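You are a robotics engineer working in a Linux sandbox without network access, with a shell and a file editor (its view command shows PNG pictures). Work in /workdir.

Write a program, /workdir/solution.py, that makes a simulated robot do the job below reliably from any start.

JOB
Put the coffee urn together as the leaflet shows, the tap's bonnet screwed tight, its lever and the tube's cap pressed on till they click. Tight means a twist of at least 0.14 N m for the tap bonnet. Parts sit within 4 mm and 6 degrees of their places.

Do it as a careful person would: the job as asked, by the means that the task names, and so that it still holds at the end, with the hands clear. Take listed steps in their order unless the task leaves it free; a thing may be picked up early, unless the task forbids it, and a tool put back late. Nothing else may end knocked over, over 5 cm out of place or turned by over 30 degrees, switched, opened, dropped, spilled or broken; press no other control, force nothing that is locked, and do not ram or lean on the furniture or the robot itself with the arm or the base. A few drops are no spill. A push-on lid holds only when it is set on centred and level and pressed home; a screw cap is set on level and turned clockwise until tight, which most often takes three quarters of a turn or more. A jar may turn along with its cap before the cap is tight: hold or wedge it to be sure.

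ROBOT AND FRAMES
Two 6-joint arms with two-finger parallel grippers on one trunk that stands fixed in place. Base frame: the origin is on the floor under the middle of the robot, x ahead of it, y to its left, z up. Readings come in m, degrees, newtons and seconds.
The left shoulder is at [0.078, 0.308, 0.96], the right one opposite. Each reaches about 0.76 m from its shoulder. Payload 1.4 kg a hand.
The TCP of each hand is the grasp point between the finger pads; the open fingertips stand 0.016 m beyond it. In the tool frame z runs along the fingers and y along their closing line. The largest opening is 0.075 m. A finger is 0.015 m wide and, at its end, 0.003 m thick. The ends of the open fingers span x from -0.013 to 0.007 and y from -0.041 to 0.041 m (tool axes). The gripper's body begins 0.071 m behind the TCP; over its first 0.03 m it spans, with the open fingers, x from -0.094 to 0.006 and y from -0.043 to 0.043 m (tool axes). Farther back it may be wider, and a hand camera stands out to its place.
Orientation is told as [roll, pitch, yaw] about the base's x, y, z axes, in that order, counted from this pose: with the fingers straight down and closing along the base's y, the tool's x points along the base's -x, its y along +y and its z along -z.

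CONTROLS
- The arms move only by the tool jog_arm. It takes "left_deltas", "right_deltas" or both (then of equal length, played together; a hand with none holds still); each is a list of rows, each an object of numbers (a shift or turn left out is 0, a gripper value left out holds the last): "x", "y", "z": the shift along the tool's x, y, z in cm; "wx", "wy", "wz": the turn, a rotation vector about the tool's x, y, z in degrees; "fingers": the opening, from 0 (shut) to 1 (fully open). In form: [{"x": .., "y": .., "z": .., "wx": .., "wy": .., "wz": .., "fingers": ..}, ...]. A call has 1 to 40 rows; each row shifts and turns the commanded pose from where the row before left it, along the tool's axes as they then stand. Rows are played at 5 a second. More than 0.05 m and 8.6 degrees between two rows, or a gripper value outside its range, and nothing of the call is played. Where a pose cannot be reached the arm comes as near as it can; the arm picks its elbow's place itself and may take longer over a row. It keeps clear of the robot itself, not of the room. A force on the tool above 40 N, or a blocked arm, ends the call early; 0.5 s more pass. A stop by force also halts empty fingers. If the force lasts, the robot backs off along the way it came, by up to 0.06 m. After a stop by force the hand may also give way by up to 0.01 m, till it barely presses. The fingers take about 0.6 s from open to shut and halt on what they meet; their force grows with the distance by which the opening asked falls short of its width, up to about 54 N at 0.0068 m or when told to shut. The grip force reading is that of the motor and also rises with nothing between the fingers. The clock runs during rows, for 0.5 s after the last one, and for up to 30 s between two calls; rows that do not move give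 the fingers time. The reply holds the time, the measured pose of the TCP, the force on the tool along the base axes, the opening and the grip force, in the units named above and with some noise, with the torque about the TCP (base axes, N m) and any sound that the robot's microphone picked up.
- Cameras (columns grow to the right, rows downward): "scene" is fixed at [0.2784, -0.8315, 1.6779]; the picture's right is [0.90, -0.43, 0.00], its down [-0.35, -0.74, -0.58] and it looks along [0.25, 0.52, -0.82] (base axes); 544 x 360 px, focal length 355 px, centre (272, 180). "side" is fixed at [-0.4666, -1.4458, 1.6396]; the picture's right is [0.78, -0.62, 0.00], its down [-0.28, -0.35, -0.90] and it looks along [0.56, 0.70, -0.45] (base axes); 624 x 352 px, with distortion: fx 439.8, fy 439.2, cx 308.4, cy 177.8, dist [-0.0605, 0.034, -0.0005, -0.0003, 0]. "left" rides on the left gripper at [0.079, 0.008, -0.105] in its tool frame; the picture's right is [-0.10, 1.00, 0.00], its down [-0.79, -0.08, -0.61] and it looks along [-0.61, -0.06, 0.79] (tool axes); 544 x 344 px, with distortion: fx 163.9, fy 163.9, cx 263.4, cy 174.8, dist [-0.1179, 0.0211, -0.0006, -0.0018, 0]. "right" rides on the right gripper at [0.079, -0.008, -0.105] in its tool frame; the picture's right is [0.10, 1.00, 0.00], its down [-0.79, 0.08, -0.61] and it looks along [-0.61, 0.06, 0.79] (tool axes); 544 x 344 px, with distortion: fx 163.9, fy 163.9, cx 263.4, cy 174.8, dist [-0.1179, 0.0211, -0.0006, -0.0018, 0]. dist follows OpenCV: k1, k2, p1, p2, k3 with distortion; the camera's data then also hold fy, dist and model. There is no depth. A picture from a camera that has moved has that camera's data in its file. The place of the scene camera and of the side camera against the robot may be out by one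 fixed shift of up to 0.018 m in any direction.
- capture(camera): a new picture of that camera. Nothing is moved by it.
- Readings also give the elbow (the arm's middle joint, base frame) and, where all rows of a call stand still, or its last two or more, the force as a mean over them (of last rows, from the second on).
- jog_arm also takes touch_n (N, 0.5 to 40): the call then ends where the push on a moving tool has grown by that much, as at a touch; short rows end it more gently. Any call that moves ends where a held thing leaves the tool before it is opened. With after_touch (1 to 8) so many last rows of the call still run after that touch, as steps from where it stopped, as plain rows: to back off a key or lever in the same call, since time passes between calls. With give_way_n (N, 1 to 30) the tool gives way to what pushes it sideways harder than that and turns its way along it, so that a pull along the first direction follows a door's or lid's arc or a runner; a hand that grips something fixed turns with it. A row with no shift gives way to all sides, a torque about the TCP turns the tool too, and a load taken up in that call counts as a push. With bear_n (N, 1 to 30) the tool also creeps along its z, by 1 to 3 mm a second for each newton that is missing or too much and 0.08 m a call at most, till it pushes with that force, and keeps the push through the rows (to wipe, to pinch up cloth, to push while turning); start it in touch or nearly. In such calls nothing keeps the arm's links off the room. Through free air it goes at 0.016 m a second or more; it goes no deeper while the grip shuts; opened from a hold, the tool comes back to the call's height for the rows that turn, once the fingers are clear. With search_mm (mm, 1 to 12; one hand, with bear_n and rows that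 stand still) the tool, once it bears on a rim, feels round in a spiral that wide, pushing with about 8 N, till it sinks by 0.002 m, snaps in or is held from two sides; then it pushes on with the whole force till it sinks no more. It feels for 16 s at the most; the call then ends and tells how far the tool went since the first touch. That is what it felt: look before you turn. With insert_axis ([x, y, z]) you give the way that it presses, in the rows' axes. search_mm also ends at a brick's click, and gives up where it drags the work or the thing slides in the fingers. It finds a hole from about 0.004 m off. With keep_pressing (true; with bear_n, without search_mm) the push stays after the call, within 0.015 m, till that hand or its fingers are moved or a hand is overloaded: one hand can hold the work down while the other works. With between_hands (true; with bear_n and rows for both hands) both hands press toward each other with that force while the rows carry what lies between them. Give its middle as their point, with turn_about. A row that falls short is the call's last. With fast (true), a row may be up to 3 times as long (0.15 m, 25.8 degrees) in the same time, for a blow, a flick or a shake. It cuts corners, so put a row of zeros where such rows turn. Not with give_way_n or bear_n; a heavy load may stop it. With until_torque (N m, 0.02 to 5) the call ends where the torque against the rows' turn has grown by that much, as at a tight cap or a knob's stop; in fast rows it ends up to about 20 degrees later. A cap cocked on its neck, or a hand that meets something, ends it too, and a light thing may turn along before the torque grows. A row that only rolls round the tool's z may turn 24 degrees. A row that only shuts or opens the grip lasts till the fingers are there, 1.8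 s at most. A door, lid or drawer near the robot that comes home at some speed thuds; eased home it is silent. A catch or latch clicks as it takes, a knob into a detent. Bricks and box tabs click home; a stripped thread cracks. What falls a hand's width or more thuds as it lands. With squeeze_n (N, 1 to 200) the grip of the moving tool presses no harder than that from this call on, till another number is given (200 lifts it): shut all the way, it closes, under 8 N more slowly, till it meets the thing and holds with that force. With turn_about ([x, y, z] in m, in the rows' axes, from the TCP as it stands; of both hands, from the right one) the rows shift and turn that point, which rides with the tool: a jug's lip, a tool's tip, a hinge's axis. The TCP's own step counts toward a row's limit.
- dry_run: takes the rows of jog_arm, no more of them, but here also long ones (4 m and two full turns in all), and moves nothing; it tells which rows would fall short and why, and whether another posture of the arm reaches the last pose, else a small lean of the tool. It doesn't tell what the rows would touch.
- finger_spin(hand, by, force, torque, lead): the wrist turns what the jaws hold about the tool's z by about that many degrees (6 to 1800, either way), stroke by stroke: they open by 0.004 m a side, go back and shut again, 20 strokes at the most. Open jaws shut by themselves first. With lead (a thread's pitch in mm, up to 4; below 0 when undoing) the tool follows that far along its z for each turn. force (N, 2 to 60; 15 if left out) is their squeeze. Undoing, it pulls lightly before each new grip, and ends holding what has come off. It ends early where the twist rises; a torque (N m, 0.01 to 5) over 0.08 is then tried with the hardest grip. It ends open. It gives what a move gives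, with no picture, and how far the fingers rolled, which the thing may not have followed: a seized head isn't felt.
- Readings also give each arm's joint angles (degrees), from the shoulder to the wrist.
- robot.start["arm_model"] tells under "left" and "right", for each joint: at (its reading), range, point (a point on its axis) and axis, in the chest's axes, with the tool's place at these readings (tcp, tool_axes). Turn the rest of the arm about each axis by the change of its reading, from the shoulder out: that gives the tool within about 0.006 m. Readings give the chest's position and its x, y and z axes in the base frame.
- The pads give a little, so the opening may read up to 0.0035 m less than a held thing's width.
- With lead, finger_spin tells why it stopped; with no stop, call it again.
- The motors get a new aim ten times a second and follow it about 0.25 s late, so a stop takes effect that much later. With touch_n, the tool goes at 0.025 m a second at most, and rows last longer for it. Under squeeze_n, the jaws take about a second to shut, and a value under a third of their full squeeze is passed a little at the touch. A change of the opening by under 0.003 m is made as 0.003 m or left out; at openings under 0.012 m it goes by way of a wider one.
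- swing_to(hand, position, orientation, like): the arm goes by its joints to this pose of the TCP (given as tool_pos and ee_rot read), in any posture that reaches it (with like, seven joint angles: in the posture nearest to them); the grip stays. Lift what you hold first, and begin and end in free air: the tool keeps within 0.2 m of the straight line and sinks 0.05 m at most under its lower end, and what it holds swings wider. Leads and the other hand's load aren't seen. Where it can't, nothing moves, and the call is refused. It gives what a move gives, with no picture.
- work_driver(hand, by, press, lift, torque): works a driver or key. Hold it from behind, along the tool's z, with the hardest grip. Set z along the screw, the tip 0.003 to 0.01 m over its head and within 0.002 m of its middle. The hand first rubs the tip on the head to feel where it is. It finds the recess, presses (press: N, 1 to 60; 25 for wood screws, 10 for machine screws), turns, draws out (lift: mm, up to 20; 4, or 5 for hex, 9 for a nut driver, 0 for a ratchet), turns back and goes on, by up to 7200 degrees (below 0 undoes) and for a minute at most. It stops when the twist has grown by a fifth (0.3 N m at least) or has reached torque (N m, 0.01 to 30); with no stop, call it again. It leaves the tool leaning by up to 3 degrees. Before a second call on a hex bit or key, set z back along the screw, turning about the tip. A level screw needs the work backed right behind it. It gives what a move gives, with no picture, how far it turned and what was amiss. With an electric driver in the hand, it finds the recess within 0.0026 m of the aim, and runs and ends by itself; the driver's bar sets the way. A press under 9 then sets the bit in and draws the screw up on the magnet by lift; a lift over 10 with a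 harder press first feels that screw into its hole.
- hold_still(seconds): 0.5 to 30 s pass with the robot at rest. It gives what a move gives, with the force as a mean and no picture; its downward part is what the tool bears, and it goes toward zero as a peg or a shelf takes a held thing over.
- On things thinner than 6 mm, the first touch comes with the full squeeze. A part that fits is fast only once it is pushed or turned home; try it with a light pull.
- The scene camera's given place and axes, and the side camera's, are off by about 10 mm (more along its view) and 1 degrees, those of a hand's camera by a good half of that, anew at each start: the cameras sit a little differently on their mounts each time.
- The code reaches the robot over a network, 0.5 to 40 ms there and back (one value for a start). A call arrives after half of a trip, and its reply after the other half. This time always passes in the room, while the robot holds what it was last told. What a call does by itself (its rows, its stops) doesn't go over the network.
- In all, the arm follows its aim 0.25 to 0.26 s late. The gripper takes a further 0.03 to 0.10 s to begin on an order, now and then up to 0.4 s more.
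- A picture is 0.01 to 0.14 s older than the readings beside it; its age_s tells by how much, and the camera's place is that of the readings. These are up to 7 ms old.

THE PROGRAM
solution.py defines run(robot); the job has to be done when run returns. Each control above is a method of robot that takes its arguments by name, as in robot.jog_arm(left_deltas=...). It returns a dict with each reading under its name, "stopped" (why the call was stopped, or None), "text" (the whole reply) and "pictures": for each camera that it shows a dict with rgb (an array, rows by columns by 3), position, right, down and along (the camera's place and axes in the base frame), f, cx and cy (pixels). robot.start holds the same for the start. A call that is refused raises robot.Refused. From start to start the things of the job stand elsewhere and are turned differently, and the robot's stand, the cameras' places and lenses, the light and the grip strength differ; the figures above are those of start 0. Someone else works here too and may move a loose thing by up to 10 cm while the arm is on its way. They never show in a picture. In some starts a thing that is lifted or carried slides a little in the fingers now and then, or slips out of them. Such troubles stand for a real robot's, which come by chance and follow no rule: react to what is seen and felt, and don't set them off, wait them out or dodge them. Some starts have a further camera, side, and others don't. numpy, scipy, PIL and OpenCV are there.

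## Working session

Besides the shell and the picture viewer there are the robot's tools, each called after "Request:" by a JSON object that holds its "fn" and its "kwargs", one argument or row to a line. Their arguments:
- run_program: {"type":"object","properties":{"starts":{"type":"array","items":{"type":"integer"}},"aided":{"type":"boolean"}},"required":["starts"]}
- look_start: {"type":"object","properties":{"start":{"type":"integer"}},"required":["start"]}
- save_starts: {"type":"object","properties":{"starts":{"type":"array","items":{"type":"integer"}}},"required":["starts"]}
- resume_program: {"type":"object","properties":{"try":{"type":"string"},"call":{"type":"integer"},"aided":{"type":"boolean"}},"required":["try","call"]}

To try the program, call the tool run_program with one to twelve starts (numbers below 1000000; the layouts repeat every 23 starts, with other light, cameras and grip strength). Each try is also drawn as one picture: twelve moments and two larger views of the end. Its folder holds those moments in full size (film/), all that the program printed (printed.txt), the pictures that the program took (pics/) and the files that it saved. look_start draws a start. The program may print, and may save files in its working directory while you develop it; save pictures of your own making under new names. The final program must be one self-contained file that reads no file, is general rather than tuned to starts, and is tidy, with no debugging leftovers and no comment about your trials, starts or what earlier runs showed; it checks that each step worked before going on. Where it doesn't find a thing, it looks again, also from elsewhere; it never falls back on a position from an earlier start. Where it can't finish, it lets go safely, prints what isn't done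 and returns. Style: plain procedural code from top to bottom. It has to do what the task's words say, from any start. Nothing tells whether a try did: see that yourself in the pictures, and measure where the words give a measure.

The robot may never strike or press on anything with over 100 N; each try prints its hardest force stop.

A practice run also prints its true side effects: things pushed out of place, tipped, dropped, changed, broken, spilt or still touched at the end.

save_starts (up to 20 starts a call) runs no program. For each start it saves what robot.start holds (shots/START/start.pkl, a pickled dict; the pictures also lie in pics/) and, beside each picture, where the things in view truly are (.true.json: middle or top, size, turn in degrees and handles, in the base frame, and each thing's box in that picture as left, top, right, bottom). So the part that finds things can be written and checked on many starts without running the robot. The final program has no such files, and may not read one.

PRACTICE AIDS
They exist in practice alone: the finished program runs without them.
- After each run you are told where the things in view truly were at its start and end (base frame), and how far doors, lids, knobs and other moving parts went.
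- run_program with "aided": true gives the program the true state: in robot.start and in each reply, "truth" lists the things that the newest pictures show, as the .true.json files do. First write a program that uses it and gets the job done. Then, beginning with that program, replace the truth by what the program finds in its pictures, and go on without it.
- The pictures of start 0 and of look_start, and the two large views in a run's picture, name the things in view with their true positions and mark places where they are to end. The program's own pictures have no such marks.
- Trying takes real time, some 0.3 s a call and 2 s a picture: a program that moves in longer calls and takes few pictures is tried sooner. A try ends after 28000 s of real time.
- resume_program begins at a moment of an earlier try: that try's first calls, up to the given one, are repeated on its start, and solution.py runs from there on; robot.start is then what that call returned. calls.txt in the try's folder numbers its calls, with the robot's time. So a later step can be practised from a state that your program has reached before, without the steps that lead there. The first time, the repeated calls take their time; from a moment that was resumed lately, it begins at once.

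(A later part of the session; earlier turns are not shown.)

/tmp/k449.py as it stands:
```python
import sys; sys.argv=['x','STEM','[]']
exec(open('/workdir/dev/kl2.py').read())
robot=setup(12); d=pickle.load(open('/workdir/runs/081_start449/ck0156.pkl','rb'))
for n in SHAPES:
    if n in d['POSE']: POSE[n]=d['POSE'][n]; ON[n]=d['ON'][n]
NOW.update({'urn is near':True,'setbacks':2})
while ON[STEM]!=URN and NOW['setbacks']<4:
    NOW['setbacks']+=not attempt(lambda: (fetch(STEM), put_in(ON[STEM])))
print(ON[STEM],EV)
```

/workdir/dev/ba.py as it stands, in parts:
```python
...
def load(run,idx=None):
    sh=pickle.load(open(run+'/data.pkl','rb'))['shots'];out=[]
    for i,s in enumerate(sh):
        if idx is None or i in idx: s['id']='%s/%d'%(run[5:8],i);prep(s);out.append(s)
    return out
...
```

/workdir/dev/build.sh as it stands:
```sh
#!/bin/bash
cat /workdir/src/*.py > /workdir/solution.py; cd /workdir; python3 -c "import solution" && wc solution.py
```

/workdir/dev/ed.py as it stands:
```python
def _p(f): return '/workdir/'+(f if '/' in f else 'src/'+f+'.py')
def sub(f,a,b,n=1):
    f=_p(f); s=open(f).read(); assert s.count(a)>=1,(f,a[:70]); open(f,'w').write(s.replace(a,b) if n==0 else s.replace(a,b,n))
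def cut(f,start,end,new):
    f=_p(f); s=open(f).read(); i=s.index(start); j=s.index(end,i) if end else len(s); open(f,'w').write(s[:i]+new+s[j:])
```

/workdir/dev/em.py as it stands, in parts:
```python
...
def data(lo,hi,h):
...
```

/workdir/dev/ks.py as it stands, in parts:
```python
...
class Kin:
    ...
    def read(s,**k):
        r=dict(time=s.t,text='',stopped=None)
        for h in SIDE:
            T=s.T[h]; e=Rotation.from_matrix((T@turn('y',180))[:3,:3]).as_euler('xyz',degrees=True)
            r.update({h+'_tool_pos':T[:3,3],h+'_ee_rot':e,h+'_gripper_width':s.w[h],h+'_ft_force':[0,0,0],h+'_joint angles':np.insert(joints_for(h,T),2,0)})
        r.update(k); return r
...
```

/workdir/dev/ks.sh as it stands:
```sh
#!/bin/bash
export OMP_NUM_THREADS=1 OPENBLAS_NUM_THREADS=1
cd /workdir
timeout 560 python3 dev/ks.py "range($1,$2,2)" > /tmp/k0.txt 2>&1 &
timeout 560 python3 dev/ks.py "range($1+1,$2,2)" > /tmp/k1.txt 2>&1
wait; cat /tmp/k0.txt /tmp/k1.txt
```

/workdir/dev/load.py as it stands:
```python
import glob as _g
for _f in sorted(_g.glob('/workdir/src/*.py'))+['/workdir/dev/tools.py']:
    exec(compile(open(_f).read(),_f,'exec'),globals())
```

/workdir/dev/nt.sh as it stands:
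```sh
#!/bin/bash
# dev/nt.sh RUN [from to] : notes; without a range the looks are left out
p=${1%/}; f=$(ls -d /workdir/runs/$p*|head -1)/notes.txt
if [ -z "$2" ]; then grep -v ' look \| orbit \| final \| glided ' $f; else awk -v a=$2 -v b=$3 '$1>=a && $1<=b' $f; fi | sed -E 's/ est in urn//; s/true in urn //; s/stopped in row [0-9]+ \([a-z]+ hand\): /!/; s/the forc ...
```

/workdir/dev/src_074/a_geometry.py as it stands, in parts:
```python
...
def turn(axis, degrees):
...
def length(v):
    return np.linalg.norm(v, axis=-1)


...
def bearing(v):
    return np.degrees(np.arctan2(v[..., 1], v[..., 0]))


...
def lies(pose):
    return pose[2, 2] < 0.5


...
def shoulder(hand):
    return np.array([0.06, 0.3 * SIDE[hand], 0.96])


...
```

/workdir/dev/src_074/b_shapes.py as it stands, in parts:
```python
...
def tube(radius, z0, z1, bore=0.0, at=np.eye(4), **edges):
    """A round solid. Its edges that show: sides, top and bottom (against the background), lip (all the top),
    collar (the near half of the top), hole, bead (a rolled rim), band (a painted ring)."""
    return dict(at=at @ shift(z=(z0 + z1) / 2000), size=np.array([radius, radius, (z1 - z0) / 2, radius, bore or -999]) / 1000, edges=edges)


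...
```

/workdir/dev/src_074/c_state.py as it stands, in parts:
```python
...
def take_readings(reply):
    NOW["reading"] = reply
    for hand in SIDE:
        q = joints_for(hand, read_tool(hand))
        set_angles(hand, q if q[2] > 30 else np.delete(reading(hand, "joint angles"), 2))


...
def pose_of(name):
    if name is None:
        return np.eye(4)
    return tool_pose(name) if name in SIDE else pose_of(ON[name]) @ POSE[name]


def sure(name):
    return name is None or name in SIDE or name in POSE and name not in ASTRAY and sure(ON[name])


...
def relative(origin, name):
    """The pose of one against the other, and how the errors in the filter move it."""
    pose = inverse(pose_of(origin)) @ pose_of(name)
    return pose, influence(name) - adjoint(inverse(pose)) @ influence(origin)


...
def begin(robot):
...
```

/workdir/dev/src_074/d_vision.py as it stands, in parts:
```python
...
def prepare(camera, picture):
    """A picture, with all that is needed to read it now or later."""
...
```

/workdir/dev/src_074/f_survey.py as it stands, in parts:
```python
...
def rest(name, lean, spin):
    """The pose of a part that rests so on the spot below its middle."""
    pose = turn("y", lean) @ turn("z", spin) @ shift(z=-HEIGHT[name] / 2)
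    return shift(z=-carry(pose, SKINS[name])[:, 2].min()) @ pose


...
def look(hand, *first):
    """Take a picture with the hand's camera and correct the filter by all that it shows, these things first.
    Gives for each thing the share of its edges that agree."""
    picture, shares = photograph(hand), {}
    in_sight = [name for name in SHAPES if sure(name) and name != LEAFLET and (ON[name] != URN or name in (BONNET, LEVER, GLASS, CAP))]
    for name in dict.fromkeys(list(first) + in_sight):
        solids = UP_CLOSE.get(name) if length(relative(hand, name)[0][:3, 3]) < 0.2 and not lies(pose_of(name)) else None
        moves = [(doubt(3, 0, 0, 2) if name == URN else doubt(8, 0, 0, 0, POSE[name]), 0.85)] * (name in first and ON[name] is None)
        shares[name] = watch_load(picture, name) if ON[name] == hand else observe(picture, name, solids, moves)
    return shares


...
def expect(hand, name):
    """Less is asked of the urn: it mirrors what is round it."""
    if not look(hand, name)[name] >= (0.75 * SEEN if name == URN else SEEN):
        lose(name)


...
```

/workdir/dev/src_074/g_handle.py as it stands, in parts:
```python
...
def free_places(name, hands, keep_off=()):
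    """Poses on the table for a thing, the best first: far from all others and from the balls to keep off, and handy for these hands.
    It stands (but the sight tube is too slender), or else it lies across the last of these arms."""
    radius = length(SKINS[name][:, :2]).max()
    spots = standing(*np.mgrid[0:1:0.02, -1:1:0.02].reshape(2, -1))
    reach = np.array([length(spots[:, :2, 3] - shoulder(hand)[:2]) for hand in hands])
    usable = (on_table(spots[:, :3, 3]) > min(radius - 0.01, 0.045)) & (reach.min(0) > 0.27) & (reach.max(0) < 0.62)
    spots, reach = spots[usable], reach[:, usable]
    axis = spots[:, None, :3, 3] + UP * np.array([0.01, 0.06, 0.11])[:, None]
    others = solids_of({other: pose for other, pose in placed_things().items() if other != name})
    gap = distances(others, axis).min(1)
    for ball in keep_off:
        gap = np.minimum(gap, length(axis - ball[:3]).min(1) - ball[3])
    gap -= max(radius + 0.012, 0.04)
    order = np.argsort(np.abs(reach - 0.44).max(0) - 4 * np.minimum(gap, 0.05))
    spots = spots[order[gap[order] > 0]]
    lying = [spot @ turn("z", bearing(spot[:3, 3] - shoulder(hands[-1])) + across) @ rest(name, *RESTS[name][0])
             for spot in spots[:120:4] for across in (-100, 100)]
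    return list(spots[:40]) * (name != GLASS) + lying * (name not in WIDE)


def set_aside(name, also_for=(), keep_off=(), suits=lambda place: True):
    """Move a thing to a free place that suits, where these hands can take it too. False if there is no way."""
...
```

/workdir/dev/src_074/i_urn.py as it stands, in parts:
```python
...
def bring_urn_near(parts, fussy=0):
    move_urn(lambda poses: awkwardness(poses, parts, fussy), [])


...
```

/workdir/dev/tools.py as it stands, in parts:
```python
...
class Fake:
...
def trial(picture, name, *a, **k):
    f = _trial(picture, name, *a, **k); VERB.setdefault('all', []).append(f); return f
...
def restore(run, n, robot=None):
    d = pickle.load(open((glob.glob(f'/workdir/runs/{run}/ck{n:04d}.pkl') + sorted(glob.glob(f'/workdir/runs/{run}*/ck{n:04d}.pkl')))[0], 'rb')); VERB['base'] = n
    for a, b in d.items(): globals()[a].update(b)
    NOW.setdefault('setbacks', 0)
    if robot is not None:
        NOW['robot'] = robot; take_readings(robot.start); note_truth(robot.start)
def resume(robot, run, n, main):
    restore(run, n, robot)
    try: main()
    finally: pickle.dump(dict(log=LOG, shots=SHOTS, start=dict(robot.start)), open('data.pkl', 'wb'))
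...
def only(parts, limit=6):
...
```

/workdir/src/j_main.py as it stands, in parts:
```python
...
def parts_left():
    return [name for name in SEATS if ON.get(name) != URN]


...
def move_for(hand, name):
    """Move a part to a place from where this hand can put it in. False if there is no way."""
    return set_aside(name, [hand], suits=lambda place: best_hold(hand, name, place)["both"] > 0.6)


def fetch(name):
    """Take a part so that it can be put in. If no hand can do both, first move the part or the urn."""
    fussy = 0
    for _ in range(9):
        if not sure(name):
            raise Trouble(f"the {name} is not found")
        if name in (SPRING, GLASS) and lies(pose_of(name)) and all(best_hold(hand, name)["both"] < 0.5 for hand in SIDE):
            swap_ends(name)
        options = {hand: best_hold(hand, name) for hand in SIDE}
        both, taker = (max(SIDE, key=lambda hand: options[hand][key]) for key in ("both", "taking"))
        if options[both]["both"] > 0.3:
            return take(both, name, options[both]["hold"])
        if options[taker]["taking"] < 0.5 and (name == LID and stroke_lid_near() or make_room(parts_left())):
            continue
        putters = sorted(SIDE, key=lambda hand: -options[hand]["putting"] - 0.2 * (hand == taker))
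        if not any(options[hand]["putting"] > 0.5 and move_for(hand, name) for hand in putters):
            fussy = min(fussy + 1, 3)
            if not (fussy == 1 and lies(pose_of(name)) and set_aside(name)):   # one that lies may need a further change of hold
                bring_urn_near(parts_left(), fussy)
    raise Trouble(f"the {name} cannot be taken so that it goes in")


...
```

```bash
cd /workdir && python3 - <<'E'
exec(open('/workdir/dev/ed.py').read())
sub('g_handle','''bearing(spot[:3, 3] - shoulder(hands[-1])) + across) @ rest(name, *RESTS[name][0])
             for spot in spots[:120:4] for across in (-100, 100)]''','''bearing(spot[:3, 3] - shoulder(hands[-1])) + side * across) @ rest(name, *RESTS[name][0])
             for across in (100, 65) for spot in spots[:120:4] for side in (-1, 1)]''')
E
export OMP_NUM_THREADS=1 OPENBLAS_NUM_THREADS=1
(timeout 500 python3 dev/kl2.py STEM "[12,35]" v > /tmp/a.txt 2>&1 & timeout 500 python3 /tmp/k449.py > /tmp/b.txt 2>&1; wait; cat /tmp/a.txt /tmp/b.txt | cut -c1-240)
```

```text
  STEM 12 ok gap 6 xy [ 0.59 -0.23] b-43 27s R:90/h78 (0.63 b-108 r100) R:-50/h51 (0.42 up r68) R:50/h184 | 
  STEM 35 ok gap 100 xy [ 0.66 -0.43] b-33 208s R:130/h39 (0.57 b-74 r84) R:40/h217 (handle 0.52 -0.03 -174) R:80/h44 (0.63 b-108 r99) R:6 | the pump stem cannot be taken so that it goes in
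STEM [3, 5]
STEM []
Setback: the pump stem cannot be taken so that it goes in
coffee urn ['R:135/h39', '(0.57 b-74 r85)', 'R:50/h99', '(tap 0.53 0.00 -164)', 'R:30/h100', '(tap 0.52 0.02 178)', 'R:80/h79', '(0.55 b110 r-96)', 'R:-50/h51', '(0.52 up r99)', 'R:50/h184']
```

```bash
cd /workdir && python3 - <<'E'
exec(open('/workdir/dev/ed.py').read())
sub('j_main','''        putters = sorted(SIDE, key=lambda hand: -options[hand]["putting"] - 0.2 * (hand == taker))
        if not any(options[hand]["putting"] > 0.5 and move_for(hand, name) for hand in putters):
            fussy = min(fussy + 1, 3)
            if not (fussy == 1 and lies(pose_of(name)) and set_aside(name)):   # one that lies may need a further change of hold
                bring_urn_near(parts_left(), fussy)
''','''        putters = [hand for hand in SIDE if options[hand]["putting"] > 0.5]
        putters.sort(key=lambda hand: -options[hand]["putting"] - 0.2 * (hand == taker))
        if any(move_for(hand, name) for hand in putters):
            continue
        if putters and count % 3 < 2 and lies(pose_of(name)) and set_aside(name):   # a part that lies may need several changes of hold
            continue
        fussy = min(fussy + 1, 3)
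        bring_urn_near(parts_left(), fussy)
''')
sub('j_main','''    for _ in range(9):
        if not sure(name):''','''    for count in range(9):
        if not sure(name):''')
E
export OMP_NUM_THREADS=1 OPENBLAS_NUM_THREADS=1
(timeout 560 python3 dev/kl2.py STEM "[12,35]+list(range(46,70))" > /tmp/a.txt 2>&1 & (timeout 200 python3 /tmp/k449.py; timeout 380 python3 dev/kl2.py GLASS "range(0,23)" ) > /tmp/b.txt 2>&1; wait; cat /tmp/a.txt /tmp/b.txt | cut -c1-240)
```

```text
STEM [3, 4, 2, 2, 1, 1, 2, 1, 3, 1, 2, 2, 2, 1, 3, 2, 2, 1, 2, 2, 2, 2, 2, 1, 1, 2]
STEM []
coffee urn ['R:135/h39', '(0.57 b-74 r85)', 'R:85/h79', '(0.63 b-108 r97)', 'R:60/h47', '(0.61 up r-12)', 'R:50/h184']
GLASS [1, 2, 1, 1, 1, 1, 2, 1, 1, 1, 1, 2, 1, 1, 1, 1, 3, 1, 1, 2, 1, 1, 1]
```

```bash
cd /workdir && cat > solution.py <<'E'
exec(open('/workdir/dev/load.py').read())
def run(robot): resume(robot, '081_start449', 156, only([STEM], 5))
E
```

```text
(no output)
```

Request:
{"fn": "resume_program", "kwargs": {
  "try": "081_start449",
  "call": 156,
  "aided": true
}}

```text
start 449: the program ran to its end; ended at 483 s after 82 calls; force stops 0; side effects: urn stem is still touched; picture: runs/082_start449/film.png
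truly, at the start (base frame, m): coffee urn middle [0.709, 0.136, 0.87], turned -48.0 degrees; tap plunger middle [0.445, 0.339, 0.789], turned -82.0 degrees; tap spring middle [0.453, 0.285, 0.77], turned -82.0 degrees; sight tube middle [0.468, 0.171, 0.831], turned -82.0 degrees; pump stem middle [0.481, -0.019, 0.835], turned -73.0 degrees; coffee basket middle [0.693, -0.202, 0.775], turned -100.0 degrees; spreader plate middle [0.516, -0.301, 0.748], turned -161.0 degrees; urn lid middle [0.715, 0.537, 0.764], turned -178.0 degrees; tap bonnet middle [0.484, 0.498, 0.749], turned 107.0 degrees; tap lever middle [0.46, 0.227, 0.788], turned -82.0 degrees; tube cap middle [0.463, -0.148, 0.752], turned -161.0 degrees; tap parts board middle [0.457, 0.255, 0.756], turned -82.0 degrees
truly, at the end (base frame, m): coffee urn middle [0.506, -0.031, 0.87], turned -57.0 degrees; tap plunger middle [0.445, 0.339, 0.789], turned -82.0 degrees; tap spring middle [0.453, 0.285, 0.77], turned -82.0 degrees; sight tube middle [0.468, 0.171, 0.831], turned -82.0 degrees; pump stem middle [0.808, -0.351, 0.756], turned -113.0 degrees; coffee basket middle [0.693, -0.201, 0.775], turned -100.0 degrees; spreader plate middle [0.516, -0.301, 0.748], turned -161.0 degrees; urn lid middle [0.715, 0.537, 0.764], turned -178.0 degrees; tap bonnet middle [0.484, 0.498, 0.749], turned 107.0 degrees; tap lever middle [0.46, 0.227, 0.788], turned -82.0 degrees; tube cap middle [0.463, -0.148, 0.752], turned -161.0 degrees; leaflet middle [1.023, -0.285, 0.873], turned -82.0 degrees
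Setback: the pump stem is not where it was
Setback: the pump stem is not where it was
Setback: the pump stem is not where it was
left ['pump stem']
```

```bash
cd /workdir && W=230 dev/nt.sh 082 | head -70; ls runs/082_start449/dbg | tr '\n' ' '; grep -n "def only" -A14 dev/tools.py | cut -c1-200
```

```text
160 288s SEATED False [375.7 -20.5 96.9]  stem [20.9 346.8 29.5] tilt 96.9 | [-37.7 432. ] z [-25. 59.] tilt 97 yaw -56
164 308s TROUBLE the  stem is not where it was ['fetch', 'set_aside', 'take', 'approach', 'expect', 'lose'] ['F [0.2, -0.9, 0.8] w 14.2 ', 'F [-0.8, 0.8, -0.2] w 25.9 '] [(' stem', [0.808, -0.35, 0.757], 97, -113.0)]
194 368s RECOVER  stem True 0.78(0.813 -0.344 0.757 t97 b-22) others ['0.79(0.813 -0.344 0.757 t97 b-22)', '0.78(0.813 -0.344 0.757 t97 b-22)', '0.78(0.813 -0.342 0.757 t97 b-22)'] true ([0.808, -0.35, 0.757], 97, -113.0) 69s
194 368s SEATED False [385.7 -20.4 96.9]  stem [14.4 356.8 29.6] tilt 96.9 | [-37.7 432. ] z [-25. 59.] tilt 97 yaw -56
199 392s TROUBLE the  stem is not where it was ['fetch', 'set_aside', 'take', 'approach', 'expect', 'lose'] ['F [0.0, 0.2, 0.3] w 14.2 ', 'F [-0.7, 0.3, 1.1] w 25.9 '] [(' stem', [0.808, -0.35, 0.757], 97, -113.0)]
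233 458s RECOVER  stem True 0.78(0.815 -0.344 0.757 t97 b-22) others ['0.78(0.815 -0.344 0.757 t97 b-22)', '0.77(0.815 -0.344 0.757 t97 b-22)', '0.77(0.814 -0.344 0.757 t97 b-22)'] true ([0.808, -0.35, 0.757], 97, -113.0) 76s
233 458s SEATED False [386.2 -20.3 96.9]  stem [12.7 357.4 29.7] tilt 96.9 | [-37.7 432. ] z [-25. 59.] tilt 97 yaw -56
238 483s TROUBLE the  stem is not where it was ['fetch', 'set_aside', 'take', 'approach', 'expect', 'lose'] ['F [-0.8, -0.9, -1.6] w 14.2 ', 'F [1.3, -1.0, -0.1] w 25.9 '] [(' stem', [0.808, -0.351, 0.756], 97, -113.0)]
0159.png 0160.png 0164.png 0167.png 0168.png 0197.png 0199.png 0203.png 0204.png 0236.png 0238.png 242:def only(parts, limit=6):
243-    "go on with these parts alone"
244-    def main():
245-        global parts_left
246-        def parts_left(): return [n for n in parts if ON.get(n) != URN]
247-        while parts_left() and NOW['setbacks'] < limit:
248-            NOW['setbacks'] = 0 if attempt(next_step) else NOW['setbacks'] + 1
249-        print('left', parts_left())
250-    return main
```

```bash
cd /workdir && grep -E "look" runs/082_start449/notes.txt | cut -c1-200; python3 -c "
import cv2,numpy as np
fs=['runs/082_start449/dbg/%04d.png'%k for k in (164,197,199)]
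im=[cv2.imread(f) for f in fs]; print(im[0].shape)
cv2.imwrite('pics/a.png',np.hstack([cv2.resize(i,(600,int(600*i.shape[0]/i.shape[1]))) for i in im]))"
```

```text
159 288s look left urn 0.78/281/0 board 1.00/63/0 plunger 0.71/28/0 spring 0.93/14/0 lever 1.00/25/1 tube 0.96/53/0 bonnet 1.00/20/0 cap 0.78/9/0 plate 0.98/44/0 lid 1.00/72/0 
160 288s look right urn 0.70/273/0 board 1.00/38/1 plunger 0.81/21/0 spring 0.79/14/0 lever 1.00/25/0 tube 0.97/37/0 bonnet 1.00/13/0 cap 1.00/18/0 stem 0.56/45/0 basket 0.94/52/0 plate 0.96/68/0 lid 
164 308s look right !stem 0.54/104/1 basket 0.68/34/1 
167 314s look left urn 0.78/278/0 board 1.00/63/0 plunger 0.75/28/0 spring 0.79/14/0 lever 1.00/25/0 tube 0.94/53/0 bonnet 1.00/20/0 cap 0.78/9/0 plate 1.00/44/0 lid 1.00/72/0 
168 314s look right urn 0.71/269/1 board 1.00/39/2 plunger 0.76/21/0 spring 0.79/14/0 lever 1.00/25/0 tube 0.97/37/0 bonnet 1.00/13/0 cap 0.94/18/0 basket 0.89/53/0 plate 0.94/68/0 lid 0.89/37/0 
197 390s look right stem 0.75/102/1 basket 0.67/30/6 
199 392s look right !stem 0.53/60/0 basket 0.69/48/0 
203 400s look left urn 0.75/280/0 board 1.00/63/0 plunger 0.79/28/0 spring 0.86/14/0 lever 1.00/25/0 tube 0.98/53/0 bonnet 1.00/20/0 cap 0.78/9/0 plate 0.98/44/0 lid 1.00/72/0 
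204 400s look right urn 0.68/271/0 board 1.00/38/1 plunger 0.76/21/0 spring 0.71/14/0 lever 1.00/25/0 tube 0.95/37/0 bonnet 1.00/13/0 cap 0.94/18/0 basket 0.83/53/0 plate 0.97/69/0 lid 0.92/36/0 
236 481s look right stem 0.57/102/6 basket 0.90/31/3 
238 483s look right !stem 0.54/54/1 basket 0.91/11/0 
(1376, 1088, 3)
```

View /workdir/pics/a.png

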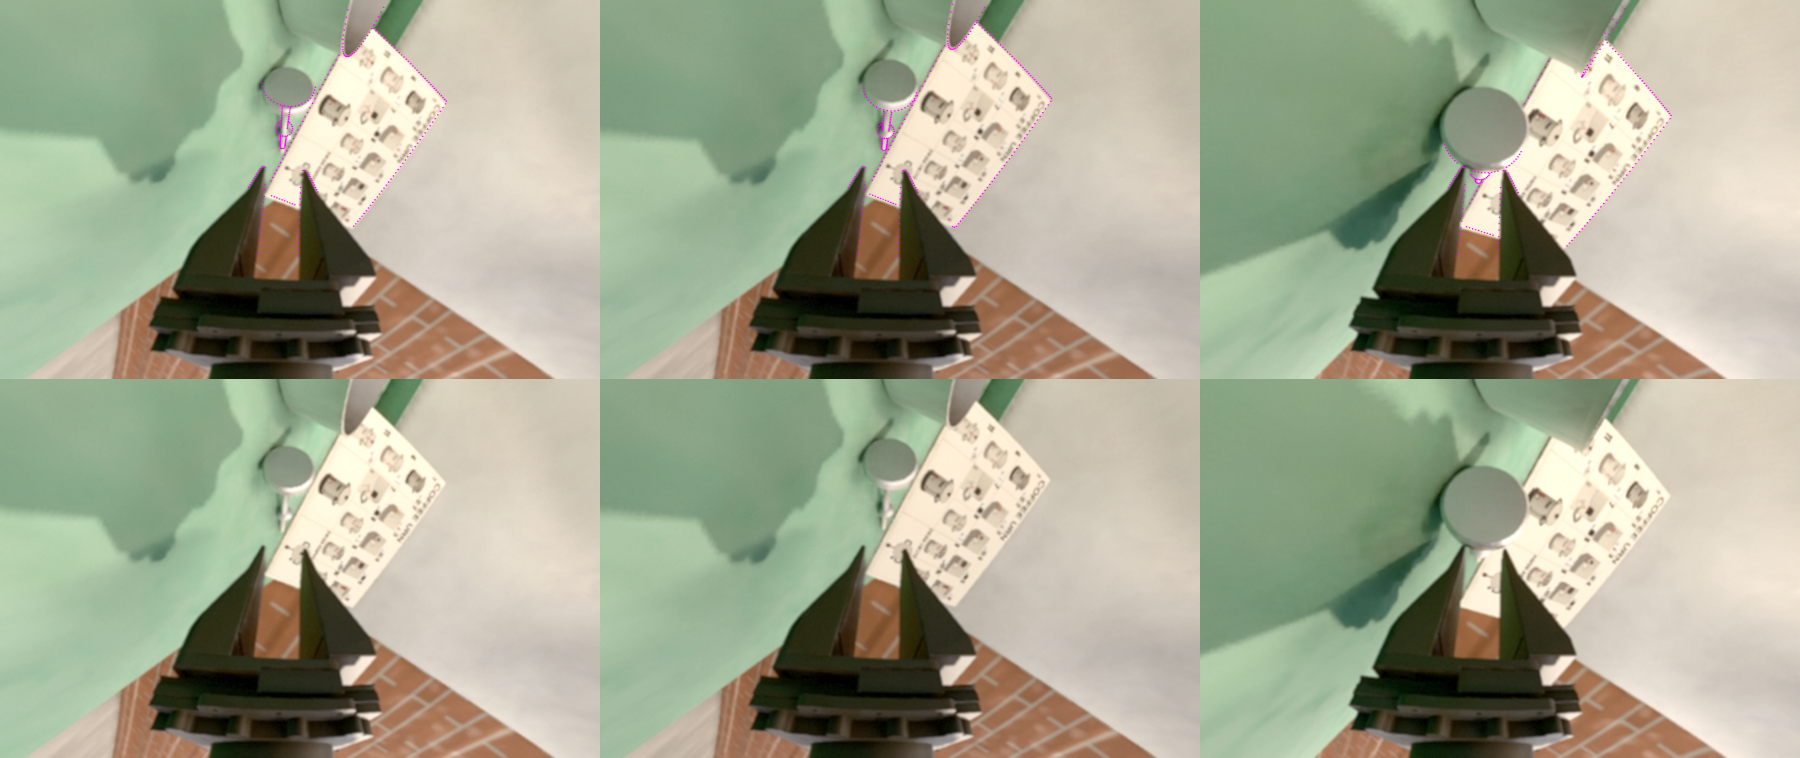

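```bash
cd /workdir && cat src/b_shapes.py | cut -c1-220; grep -n "def edge_samples" -A75 src/d_vision.py | cut -c1-200
```

```text
# ---------------------------------------------------------------- the things

# How the inside of an edge looks against its outside: weights on the step in red, green and blue going outward.
# Steel mirrors what is round it, so any other step counts for it too.
DARK, PALE, GREY, GREEN, RED, DEEP_RED, BLUE, STEEL = range(8)
CUES = np.float32([[1 / 3] * 3, [-0.7, 0, 0], [-0.8, 1.3, -0.5], [0.8, -1.3, 0.5], [-0.8, 0.8, 0], [-0.4, 1, 0],
                   [0, 1.5, -1.5], [-0.64, 1.04, -0.4]])


def tube(radius, z0, z1, bore=0.0, at=np.eye(4), **edges):
    """A round solid. Its edges that show: sides, top and bottom (against the background), lip (all the top),
    collar (the near half of the top), hole, bead (a rolled rim), band (a painted ring)."""
    return dict(at=at @ shift(z=(z0 + z1) / 2000), size=np.array([radius, radius, (z1 - z0) / 2, radius, bore or -999]) / 1000, edges=edges)


def block(half_x, half_y, z0, z1, at=np.eye(4), **edges):
    """A square solid. Its edges that show: sides and top (against the background), lip (all the top)."""
    return dict(at=at @ shift(z=(z0 + z1) / 2000), size=np.array([half_x, half_y, (z1 - z0) / 2, 9999, -999]) / 1000, edges=edges)


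def placed(solids, pose):
    return [dict(solid, at=pose @ solid["at"]) for solid in solids]


def all_round(cue):
    return dict(sides=cue, top=cue, bottom=cue)


URN, BOARD, PLUNGER, SPRING, BONNET, LEVER = "coffee urn", "tap parts board", "tap plunger", "tap spring", "tap bonnet", "tap lever"
GLASS, CAP, STEM, BASKET, SPREADER, LID = "sight tube", "tube cap", "pump stem", "coffee basket", "spreader plate", "urn lid"
LEAFLET = "leaflet"
WIDE, INNER = (BASKET, SPREADER, LID), (STEM, BASKET, SPREADER, LID)
TAP, GAUGE = shift(0.165), shift(0.0705, 0.1)
ALONG_X, ALONG_Y = turn("y", 90), turn("x", -90)
URN_BASE = [tube(93.2, 0, 54, sides=DARK, bottom=DARK, collar=DARK)]
URN_BODY = [tube(91.8, 257.5, 260.3, 86, bead=STEEL), tube(88, 54, 257.5, 86)] + URN_BASE
SHAPES = {
    URN: URN_BODY + [tube(15, 73, 114.6, 11, at=TAP, sides=DARK, top=DARK), tube(6.6, 47.1, 66, at=TAP, sides=DARK, bottom=DARK),
                     tube(11, 66, 76, at=TAP), tube(8, 86, 152, at=shift(z=0.085) @ ALONG_X),
                     tube(11.7, 221, 246, 7, at=GAUGE), tube(11.7, 70, 97, 7, at=GAUGE)]
    + [block(12, 4, z, z + 9, at=turn("z", bearing(GAUGE[:2, 3])) @ shift(0.099)) for z in (76, 226)]
    + [tube(6.1, -25, 25, at=shift(0, s * 0.122, 0.2158) @ ALONG_X, sides=DARK) for s in (-1, 1)]
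    + [tube(6.1, -14, 14, at=shift(x, s * 0.103, 0.2158) @ ALONG_Y, sides=DARK) for s in (-1, 1) for x in (-0.031, 0.031)],
    BOARD: [block(110, 25, 0, 22.2, lip=PALE)],
    PLUNGER: [tube(10, 5, 18.7, sides=RED, top=RED), tube(8, 0, 5, bottom=RED), tube(4.6, 18.7, 53.5, sides=STEEL, top=STEEL)],
    SPRING: [tube(7.8, 0, 16, 5.5, **all_round(DARK))],
    LEVER: [tube(9.7, 0, 15.4, sides=RED, bottom=RED), block(4.3, 7.9, 15.4, 28, sides=RED), block(4.3, 9.1, 28, 40, sides=RED),
            block(4.3, 10.4, 40, 52, sides=RED, top=RED)],
    GLASS: [tube(6, 0, 175, sides=BLUE, top=BLUE)],
    BONNET: [tube(20.9, 0, 17.8, **all_round(DARK))],
    CAP: [tube(14.6, 0, 24, **all_round(DARK))],
    STEM: [tube(27.4, 0, 10.2, lip=STEEL), tube(4.9, 10.2, 190, sides=STEEL, top=STEEL), tube(13, 110, 112.6, lip=STEEL)],
    BASKET: [tube(70.6, 60, 62.7, 66, collar=GREEN, top=STEEL), tube(69.3, 2, 60, 66), tube(66, 0, 3), tube(9, 3, 70.5, 5.2, hole=DARK)],
    SPREADER: [tube(71.6, 0, 3.8, lip=PALE), tube(15.2, 3.8, 16, 9.2, hole=DARK)],
    LID: [tube(94.3, 0, 11.6, lip=GREY), tube(60, 11.6, 20), tube(30, 20, 25), tube(9, 25, 33.4), tube(16.9, 33.4, 48, **all_round(DARK))],
    LEAFLET: [block(210, 149, -3, 0, at=shift(z=0.002) @ turn("x", 62) @ shift(0, 0.149), lip=PALE), block(210, 25, 0, 250, at=shift(0, 0.17))],
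}
UP_CLOSE = {GLASS: [tube(6, 0, 175, **all_round(BLUE))] + [tube(6, z - 1, z + 1, band=RED) for z in np.linspace(44, 131.8, 5)],
            BASKET: [tube(70.3, 59.8, 62.3, 67.1, lip=STEEL, hole=DARK), tube(9, 3, 70.4, 4.7, hole=DARK)],
            LID: [tube(94.4, 0, 12, lip=STEEL), tube(17, 33.5, 47.5, **all_round(DARK))]}
IN_HAND = {**UP_CLOSE, LEVER: [tube(9.7, 0, 15.4, bottom=DEEP_RED)], BASKET: [tube(69.6, 1.7, 60, sides=STEEL, bottom=STEEL)]}
ON_BOARD = {PLUNGER: shift(-0.085, 0, 0.022), SPRING: shift(-0.03, 0, 0.022), LEVER: standing(0.028, 0, 90, 0.022), GLASS: shift(0.085, 0, 0.004)}
SURROUNDINGS = [block(3000, 3000, -500, 0, at=shift(z=TABLE)), block(170, 400, -500, 0, at=shift(0, 0, 0.91))]
24:def edge_samples(solids, spacing):
25-    """Points on the edges of solids. Each has a place, a direction and the normals of the two faces that meet there.
26-    A point on a round side has the axis as its place, and a radius: it goes round with the eye."""
27-    rows, (ex, ey, ez) = [], np.eye(3)
28-
29-    def add(solid, cue, place, along, first, second, outward, rule, radius=0.0):
30-        place = np.atleast_2d(place)
31-        vectors = [np.broadcast_to(v, place.shape) @ solid["at"][:3, :3].T for v in (along, first, second, outward)]
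32-        rows.append([carry(solid["at"], place)] + vectors + [np.full(len(place), v) for v in (cue, rule, radius)])
33-
34-    def spread(half):
35-        count = int(np.clip(2 * half / spacing, 2, 40))
36-        return ((np.arange(count) + 0.5) / count * 2 - 1)[:, None] * half
37-
38-    def ring(r):
39-        around = np.linspace(0, 2 * np.pi, int(np.clip(2 * np.pi * r / spacing, 10, 90)), endpoint=False)[:, None]
40-        return np.cos(around) * ex + np.sin(around) * ey
41-
42-    for solid in solids:
43-        hx, hy, hz, radius, bore = solid["size"]
44-        for kind, cue in solid["edges"].items():
45-            rule, end = {"lip": "always", "hole": "always", "collar": "facing"}.get(kind, "contour"), -ez if kind == "bottom" else ez
46-            if radius < 1 and kind == "sides":
47-                for side in (-1, 1):
48-                    add(solid, cue, spread(hz) * ez, ez, ex, ex, 0 * ez, "always", side * radius)
49-            elif radius < 1 and kind == "bead":
50-                for side in (-1, 1):
51-                    add(solid, cue, (radius - hz) * ring(radius), np.cross(ez, ring(radius)), ex, ex, 0 * ez, "always", side * hz)
52-            elif radius < 1 and kind == "band":
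53-                for side in (-1, 1):
54-                    out = ring(2 * radius)
55-                    add(solid, cue, radius * out + side * hz * ez, np.cross(ez, out), out, out, side * ez, "facing")
56-            elif radius < 1:
57-                r = bore if kind == "hole" else radius
58-                out = ring(r)
59-                add(solid, cue, r * out + hz * end, np.cross(ez, out), out, end, {"always": out, "facing": ez}.get(rule, out + end), rule)
60-            else:
61-                for out, along, a, b in ((ex, ey, hx, hy), (ey, -ex, hy, hx), (-ex, -ey, hx, hy), (-ey, ex, hy, hx)):
62-                    if kind == "sides":
63-                        add(solid, cue, a * out + b * along + spread(hz) * ez, ez, out, along, out + along, rule)
64-                    else:
65-                        add(solid, cue, a * out + spread(b) * along + hz * end, along, out, end, out + end * (rule == "contour"), rule)
66-    return dict(zip(("place", "along", "first", "second", "outward", "cue", "rule", "radius"), map(np.concatenate, zip(*rows))))
67-
68-
69-def finger_edges(width):
70-    """The inner and outer edges of the fingertips and their ends, in the tool's axes."""
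71-    lines = [((-6, 0, 10), (-34, 0, -29), (-1, -1, 0), 12), ((5, 4, 13), (6, 7.9, -10), (1, 1, 0), 10), ((4.8, 0.8, 16), (4.8, 2.2, 16), (0, 0, 1), 3)]
72-    rows = []
73-    for a, b, outward, count in lines:
74-        for side in (-1, 1):
75-            place = (np.linspace(a, b, count) + [0, 500 * width, 0]) * [1, side, 1] / 1000
76-            along, out = np.tile(unit(place[-1] - place[0]), (count, 1)), np.tile(np.multiply(outward, [1.0, side, 1]), (count, 1))
77-            rows.append([place, along, out, out, out] + [np.full(count, v) for v in (DARK, "always", 0.0)])
78-    return dict(zip(("place", "along", "first", "second", "outward", "cue", "rule", "radius"), map(np.concatenate, zip(*rows))))
79-
80-
81-def outline(samples, poses):
82-    """The edge points of a thing at these poses in the camera's axes: their places in the thing's axes, the outward
83-    direction square to the edge and the line of sight, and whether the edge shows."""
84-    sight = inverse(poses)[..., None, :3, 3].astype(np.float32) - samples["place"].astype(np.float32)
85-    along, radius = samples["along"].astype(np.float32), samples["radius"][:, None].astype(np.float32)
86-    toward = sight - (sight * along).sum(-1, keepdims=True) * along
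87-    cosine = np.minimum(np.abs(radius) / (length(toward)[..., None] + 1e-9), 1)
88-    toward = unit(toward)
89-    square = np.cross(along, toward)
90-    out = cosine * toward + np.sign(radius) * np.sqrt(1 - cosine ** 2) * square
91-    first, second = (sight * samples["first"]).sum(-1) > 0, (sight * samples["second"]).sum(-1) > 0
92-    shows = np.where(samples["rule"] == "contour", first != second, (samples["rule"] == "always") | first)
93-    outward = square * np.sign((square * (out + samples["outward"].astype(np.float32))).sum(-1, keepdims=True))
94-    return samples["place"].astype(np.float32) + np.abs(radius) * out, outward, shows
95-
96-
97-def contrast(step, level, cue):
98-    """How well a step in colour across an edge agrees with the cue."""
99-    agrees = (step * CUES[cue]).sum(-1)
```

```bash
cd /workdir && cat dev/rp.py | cut -c1-220 | head -30; grep -n "SHOTS.append" -B6 -A6 dev/tools.py | cut -c1-260
```

```text
# replay pictures of a plain run with the filter of a logged run on the same start
import os,json; os.environ['KIN']='1'
exec(open('/workdir/dev/load.py').read())
def setup(run,ck):
    global START,MOUNT
    START=pickle.load(open(f'/workdir/runs/{run}/data.pkl','rb'))['start']; begin(Fake(START)); MOUNT={h:POSE[h+' camera'] for h in SIDE}; restore(run,ck); NOW['reading']=dict(START)
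def load(run,n,h,width):
    p=json.load(open(f'/workdir/runs/{run}/pics/{n:03d}_{h}.json')); p['rgb']=cv2.imread(f'/workdir/runs/{run}/pics/{n:03d}_{h}.png')[...,::-1].copy()
    set_angles(h,joints_for(h,camera_place(p)@inverse(MOUNT[h]))); NOW['reading'][h+'_gripper_width']=width; return p
def see(run,n,h,width,*first):
    global photograph
    p=load(run,n,h,width); photograph=lambda cam: prepare(cam,p); VERB['fit'].clear(); r=_look(h,*first)
    print(n,h,' '.join(VERB['fit'])[:150],*([np.round(off_seat(x),1) for x in HELD.values()])); return r
10-def call(control, **k):
11-    r = _call(control, **k); note_truth(r)
12-    LOG.append((len(LOG) + 1, control, k, {a: b for a, b in r.items() if a != 'pictures'}))
13-    if control == 'capture':
14-        p = dict(r['pictures'][k['camera']])
15-        p.update(cam=k['camera'], n=len(LOG), tag=NOW.get('tag', ''), read={a: b for a, b in NOW['reading'].items() if a not in ('pictures', 'truth', 'text', 'arm_model')}, truth=dict(TRUTH), held=dict(HELD), on=dict(ON), bent=dict(BENT), pose={a: b.copy() 
16:        SHOTS.append(p)
17-    return r
18-def shot(cam, tag=''):
19-    NOW['tag'] = tag; return call('capture', camera=cam)['pictures'][cam]
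20-def true_pose(t):
21-    c = np.array(t['centre'], float); y = t['yaw']
22-    if t['name'] == URN:
```

```bash
cd /workdir && grep -n "p.update(cam" dev/tools.py | cut -c250-600; cat > /tmp/ly.py <<'E'
import os,sys; os.environ['KIN']='1'
exec(open('/workdir/dev/load.py').read())
A=SHAPES[STEM]; B=A+[tube(27.4,0,10.2,bottom=STEEL)]; C=[tube(27.4,0,10.2,top=STEEL,bottom=STEEL)]+A[1:]
D=A+[tube(27.4,-10.2,0,at=turn('x',180),lip=STEEL)]
for run in sorted(glob.glob('/workdir/runs/*/data.pkl')):
    n=os.path.dirname(run)+'/notes.txt'
    if not os.path.exists(n) or not any('RECOVER' in l and 'stem True' in l for l in open(n)): continue
    try: d=pickle.load(open(run,'rb')); begin(Fake(pickle.load(open('/workdir/runs/081_start449/data.pkl','rb'))['start'] if '082' in run else d['start']))
    except Exception as e: print(run,'skip'); continue
    ck=sorted(glob.glob(os.path.dirname(run)+'/ck*'))
    if not ck: continue
    restore(run.split('/')[-2],int(ck[0][-8:-4]))
    for s in d['shots']:
        h=s['cam']
        if h not in SIDE or STEM not in s['pose'] or s['on'][STEM] is not None or not lies(s['pose'][STEM]): continue
        POSE.update(s['pose']); ON.update(s['on']); BENT.update(s['bent']); HELD.clear(); take_readings(s['read']); NOW['doubt']=s.get('doubt',NOW['doubt'])
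        dist=length(relative(h,STEM)[0][:3,3])
        if dist>0.3: continue
        p=prepare(h,s); r=[trial(p,STEM,m) for m in (A,B,C,D)]
        if all(r): print(run.split('/')[-2],s['n'],'%.2f'%dist,' '.join('%.2f/%d'%(f['share'],f['count']) for f in r))
E
python3 /tmp/ly.py 2>&1 | cut -c1-160 | head -60
```

```text
: b.copy() for a, b in POSE.items()})
081_start449 154 0.15 0.29/104 0.33/130 0.33/129 0.30/152
081_start449 156 0.18 0.38/112 0.34/134 0.36/131 0.27/153
082_start449 8 0.12 0.55/104 0.44/136 0.45/132 0.42/159
082_start449 31 0.15 0.67/108 0.54/134 0.54/131 0.48/155
082_start449 33 0.17 0.65/112 0.51/135 0.51/132 0.44/155
082_start449 36 0.15 0.87/107 0.86/133 0.87/131 0.77/155
082_start449 38 0.13 0.80/83 0.79/107 0.78/105 0.74/129
082_start449 41 0.12 0.75/102 0.77/134 0.76/130 0.69/157
082_start449 43 0.04 0.53/60 0.62/121 0.63/115 0.57/147
082_start449 68 0.15 0.83/107 0.83/133 0.83/130 0.73/154
082_start449 70 0.17 0.88/112 0.77/135 0.79/132 0.76/155
082_start449 73 0.15 0.87/106 0.84/132 0.84/129 0.75/153
082_start449 77 0.17 0.82/112 0.77/135 0.78/132 0.77/155
082_start449 80 0.11 0.57/102 0.65/131 0.65/128 0.51/154
082_start449 82 0.04 0.56/54 0.66/106 0.70/99 0.63/123
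```

```bash
cd /workdir && python3 - <<'E'
exec(open('/workdir/dev/ed.py').read())
sub('f_survey','''    """Less is asked of the urn: it mirrors what is round it."""
    if not look(hand, name)[name] >= (0.75 * SEEN if name == URN else SEEN):
''','''    """Less is asked of the urn and of a stem that lies: they mirror what is round them."""
    mirrors = name == URN or name == STEM and lies(pose_of(name))
    if not look(hand, name)[name] >= (0.75 * SEEN if mirrors else SEEN):
''')
sub('f_survey','''        solids = UP_CLOSE.get(name) if length(relative(hand, name)[0][:3, 3]) < 0.2 and not lies(pose_of(name)) else None
''','''        solids = (LYING if lies(pose_of(name)) else UP_CLOSE).get(name) if length(relative(hand, name)[0][:3, 3]) < 0.2 else None
''')
sub('b_shapes','''IN_HAND = {''','''LYING = {STEM: [tube(27.4, 0, 10.2, top=STEEL, bottom=STEEL)] + SHAPES[STEM][1:]}
IN_HAND = {''')
E
```

```text
(no output)
```

Request:
{"fn": "resume_program", "kwargs": {
  "try": "081_start449",
  "call": 156,
  "aided": true
}}

```text
start 449: the program ran to its end; ended at 416 s after 89 calls; force stops 0; side effects: none; picture: runs/083_start449/film.png
truly, at the start (base frame, m): coffee urn middle [0.709, 0.136, 0.87], turned -48.0 degrees; tap plunger middle [0.445, 0.339, 0.789], turned -82.0 degrees; tap spring middle [0.453, 0.285, 0.77], turned -82.0 degrees; sight tube middle [0.468, 0.171, 0.831], turned -82.0 degrees; pump stem middle [0.481, -0.019, 0.835], turned -73.0 degrees; coffee basket middle [0.693, -0.202, 0.775], turned -100.0 degrees; spreader plate middle [0.516, -0.301, 0.748], turned -161.0 degrees; urn lid middle [0.715, 0.537, 0.764], turned -178.0 degrees; tap bonnet middle [0.484, 0.498, 0.749], turned 107.0 degrees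; tap lever middle [0.46, 0.227, 0.788], turned -82.0 degrees; tube cap middle [0.463, -0.148, 0.752], turned -161.0 degrees; tap parts board middle [0.457, 0.255, 0.756], turned -82.0 degrees
truly, at the end (base frame, m): coffee urn middle [0.506, -0.031, 0.87], turned -57.0 degrees; tap plunger middle [0.445, 0.339, 0.789], turned -82.0 degrees; tap spring middle [0.453, 0.285, 0.77], turned -82.0 degrees; sight tube middle [0.468, 0.171, 0.831], turned -82.0 degrees; pump stem middle [0.54, -0.007, 0.885], turned -120.0 degrees; coffee basket middle [0.693, -0.201, 0.775], turned -100.0 degrees; spreader plate middle [0.516, -0.301, 0.748], turned -161.0 degrees; urn lid middle [0.715, 0.537, 0.764], turned -178.0 degrees; tap bonnet middle [0.484, 0.498, 0.749], turned 107.0 degrees; tap lever middle [0.46, 0.227, 0.788], turned -82.0 degrees; tube cap middle [0.463, -0.148, 0.752], turned -161.0 degrees; tap parts board middle [0.457, 0.255, 0.756], turned -82.0 degrees
left []
```

```bash
cd /workdir && W=170 dev/nt.sh 083 | head -30; LC_ALL=C dev/build.sh && cp solution.py dev/cand_084.py && rm -rf dev/src_084 && cp -r src dev/src_084 && md5sum solution.py && diff dev/cand_074.py solution.py | cut -c1-190; python3 -m pyflakes solution.py 2>&1 | head
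```

```text
160 288s SEATED False [375.6 -20.5 96.9]  stem [21.2 346.7 29.5] tilt 96.9 | [-37.7 432. ] z [-25. 59.] tilt 97 yaw -56
172 316s TAKEN right pitch 135  stem [15.4 360.2 56.9] tilt 97.6 | [-34.6 431.2] z [0. 87.] tilt 98 yaw -57 F [2.6, -1.0, -2.1] w 8.8 
176 322s lowered left 1.2  stem [81.6 290.3 28.6] tilt 96.6 | [109.1 377.2] z [-25. 60.] tilt 96 yaw -106 F [-2.3, -0.6, 0.5] w 8.8 
178 324s LET GO  stem [81.6 290.3 28.6] tilt 96.6 | [109.1 377.2] z [-27. 60.] tilt 97 yaw -105
189 349s TAKEN right pitch 85  stem [82.9 286.1 60.3] tilt 96.4 | [110. 376.7] z [4. 91.] tilt 97 yaw -105 F [2.7, -0.1, -2.2] w 8.6 
194 356s lowered left 2.4  stem [34.3 322.3 30.2] tilt 97.0 | [106.3 380.2] z [-33. 66.] tilt 97 yaw -137 F [-0.2, -1.0, 0.2] w 8.6 !
196 359s LET GO  stem [34.3 322.3 30.2] tilt 97.0 | [103.2 384.6] z [-33. 67.] tilt 97 yaw -135
207 369s TAKEN right pitch 60  stem [27.7 328.7 58.9] tilt 96.6 | [104.4 382.7] z [-5. 96.] tilt 97 yaw -135 F [-0.1, 0.0, -1.9] w 8.8 
212 380s lowered left 2.1  stem [106.3 382.7 1.6] tilt 0.8 | [105.2 382.1] z [0. 190.] tilt 0 yaw -96 F [1.5, -0.1, 0.7] w 8.8 
214 382s LET GO  stem [106.3 382.7 1.6] tilt 0.8 | [106. 381.6] z [0. 190.] tilt 0 yaw -96
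225 392s TAKEN right pitch 50  stem [108.7 382.8 33.1] tilt 0.4 | [106.9 381.1] z [30. 221.] tilt 1 yaw -96 F [0.0, 0.6, -1.0] w 8.8 
239 412s aligned  stem up 10 est -2.0 1.0 true -1.5 1.9 tilt 0 pitch 50
240 413s lowered left -0.8  stem [0.4 0.5 51.2] tilt 0.2 | [-0.6 -1.1] z [50. 241.] tilt 0 yaw -63 F [1.0, 0.5, 0.0] w 8.8 
244 416s LET GO  stem [0.2 -0.3 51. ] tilt 0.2 | [0.3 -1.6] z [50. 240.] tilt 0 yaw -63
  2046  13742 102036 solution.py
bfeec36e0a96a2bf09af9156dd9e48dc  solution.py
211a212
> LYING = {STEM: [tube(27.4, 0, 10.2, top=STEEL, bottom=STEEL)] + SHAPES[STEM][1:]}
718c719
<     if found is None or name == URN and found["count"] < 60:
---
>     if found is None or found["count"] < {URN: 60, STEM: 16}.get(name, 0):
1325c1326
<         solids = UP_CLOSE.get(name) if length(relative(hand, name)[0][:3, 3]) < 0.2 and not lies(pose_of(name)) else None
---
>         solids = (LYING if lies(pose_of(name)) else UP_CLOSE).get(name) if length(relative(hand, name)[0][:3, 3]) < 0.2 else None
1337,1338c1338,1340
<     """Less is asked of the urn: it mirrors what is round it."""
<     if not look(hand, name)[name] >= (0.75 * SEEN if name == URN else SEEN):
---
>     """Less is asked of the urn and of a stem that lies: they mirror what is round them."""
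>     mirrors = name == URN or name == STEM and lies(pose_of(name))
>     if not look(hand, name)[name] >= (0.75 * SEEN if mirrors else SEEN):
1529,1530c1531,1532
<     lying = [spot @ turn("z", bearing(spot[:3, 3] - shoulder(hands[-1])) + across) @ rest(name, *RESTS[name][0])
<              for spot in spots[:120:4] for across in (-100, 100)]
---
>     lying = [spot @ turn("z", bearing(spot[:3, 3] - shoulder(hands[-1])) + side * across) @ rest(name, *RESTS[name][0])
>              for across in (100, 65) for spot in spots[:120:4] for side in (-1, 1)]
1582a1585,1589
> def hover(name):
>     """How far over its guide a part is first looked at (mm). Low down, the urn hides too much of the stem."""
>     return 85 if name == STEM else 20
> 
> 
1586c1593
<     way = [pose_of(URN) @ seat @ shift(z=up / 1000) @ holds for up in np.linspace(free, mouth + 20, int(mouth / 40) + 2)]
---
>     way = [pose_of(URN) @ seat @ shift(z=up / 1000) @ holds for up in np.linspace(free, mouth + hover(name), int(mouth / 40) + 2)]
1697c1704
<     """Look at the part in the hand and at the urn. A wide part hides the urn from that hand, so the other one looks too."""
---
>     """Look at the part in the hand and at the urn. An inner part and the urn hide each other, so the other hand looks too."""
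1700c1707
<     if name in WIDE:
---
>     if name in INNER:
1710c1717
<     for up in (12, 7, 4):
---
>     for up in (hover(name) - 8, 7, 4):
1757c1764
<     if name not in WIDE and not sight(hand, URN, point, aim(hand, over_seat(name, spin, level + 20)), SEEN):
---
>     if name not in WIDE and not sight(hand, URN, point, aim(hand, over_seat(name, spin, level + hover(name))), SEEN):
1759,1760c1766,1767
<     travel(hand, aim(hand, over_seat(name, spin, level + 20)))
<     if name in WIDE and not sight(OTHER[hand], URN, point, angles(OTHER[hand]), SEEN):
---
>     travel(hand, aim(hand, over_seat(name, spin, level + hover(name))))
>     if name in INNER and not sight(OTHER[hand], URN, point, angles(OTHER[hand]), SEEN):
1762c1769
<     for aside in {LID: 2 * OFFERS, SPRING: OFFERS - (1, 0)}.get(name, OFFERS):
---
>     for aside in {STEM: 2 * OFFERS, LID: 2 * OFFERS, SPRING: OFFERS - (1, 0)}.get(name, OFFERS):
1776c1783
<         glide(hand, shift(z=(level + 20 - above) / 1000) @ tool_pose(hand), 0.006)
---
>         glide(hand, shift(z=(level + hover(name) - above) / 1000) @ tool_pose(hand), 0.006)
1969c1976
<     for _ in range(9):
---
>     for count in range(9):
1980,1983c1987,1994
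<         putters = sorted(SIDE, key=lambda hand: -options[hand]["putting"] - 0.2 * (hand == taker))
<         if not any(options[hand]["putting"] > 0.5 and move_for(hand, name) for hand in putters):
<             fussy = min(fussy + 1, 3)
<             bring_urn_near(parts_left(), fussy)
---
>         putters = [hand for hand in SIDE if options[hand]["putting"] > 0.5]
>         putters.sort(key=lambda hand: -options[hand]["putting"] - 0.2 * (hand == taker))
>         if any(move_for(hand, name) for hand in putters):
>             continue
>         if putters and count % 3 < 2 and lies(pose_of(name)) and set_aside(name):   # a part that lies may need several changes of hold
>             continue
>         fussy = min(fussy + 1, 3)
>         bring_urn_near(parts_left(), fussy)
python3.13: No module named pyflakes
```

```bash
cd /workdir && dev/ks.sh 0 23 | grep -v "put together" | cut -c1-14 | tr '\n' ';'
```

```text
0 ok 500s sim ;2 ok 544s sim ;4 ok 556s sim ;6 ok 561s sim ;8 ok 514s sim ;10 ok 560s sim;12 ok 541s sim;14 ok 613s sim;16 ok 480s sim;18 ok 481s sim;20 ok 515s sim;22 ok 510s sim;1 ok 530s sim ;3 ok 482s sim ;5 ok 515s sim ;7 ok 493s sim ;9 ok 509s sim ;11 ok 502s sim;13 ok 513s sim;15 ok 593s sim;17 ok 612s sim;19 ok 574s sim;21 ok 487s sim;
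```

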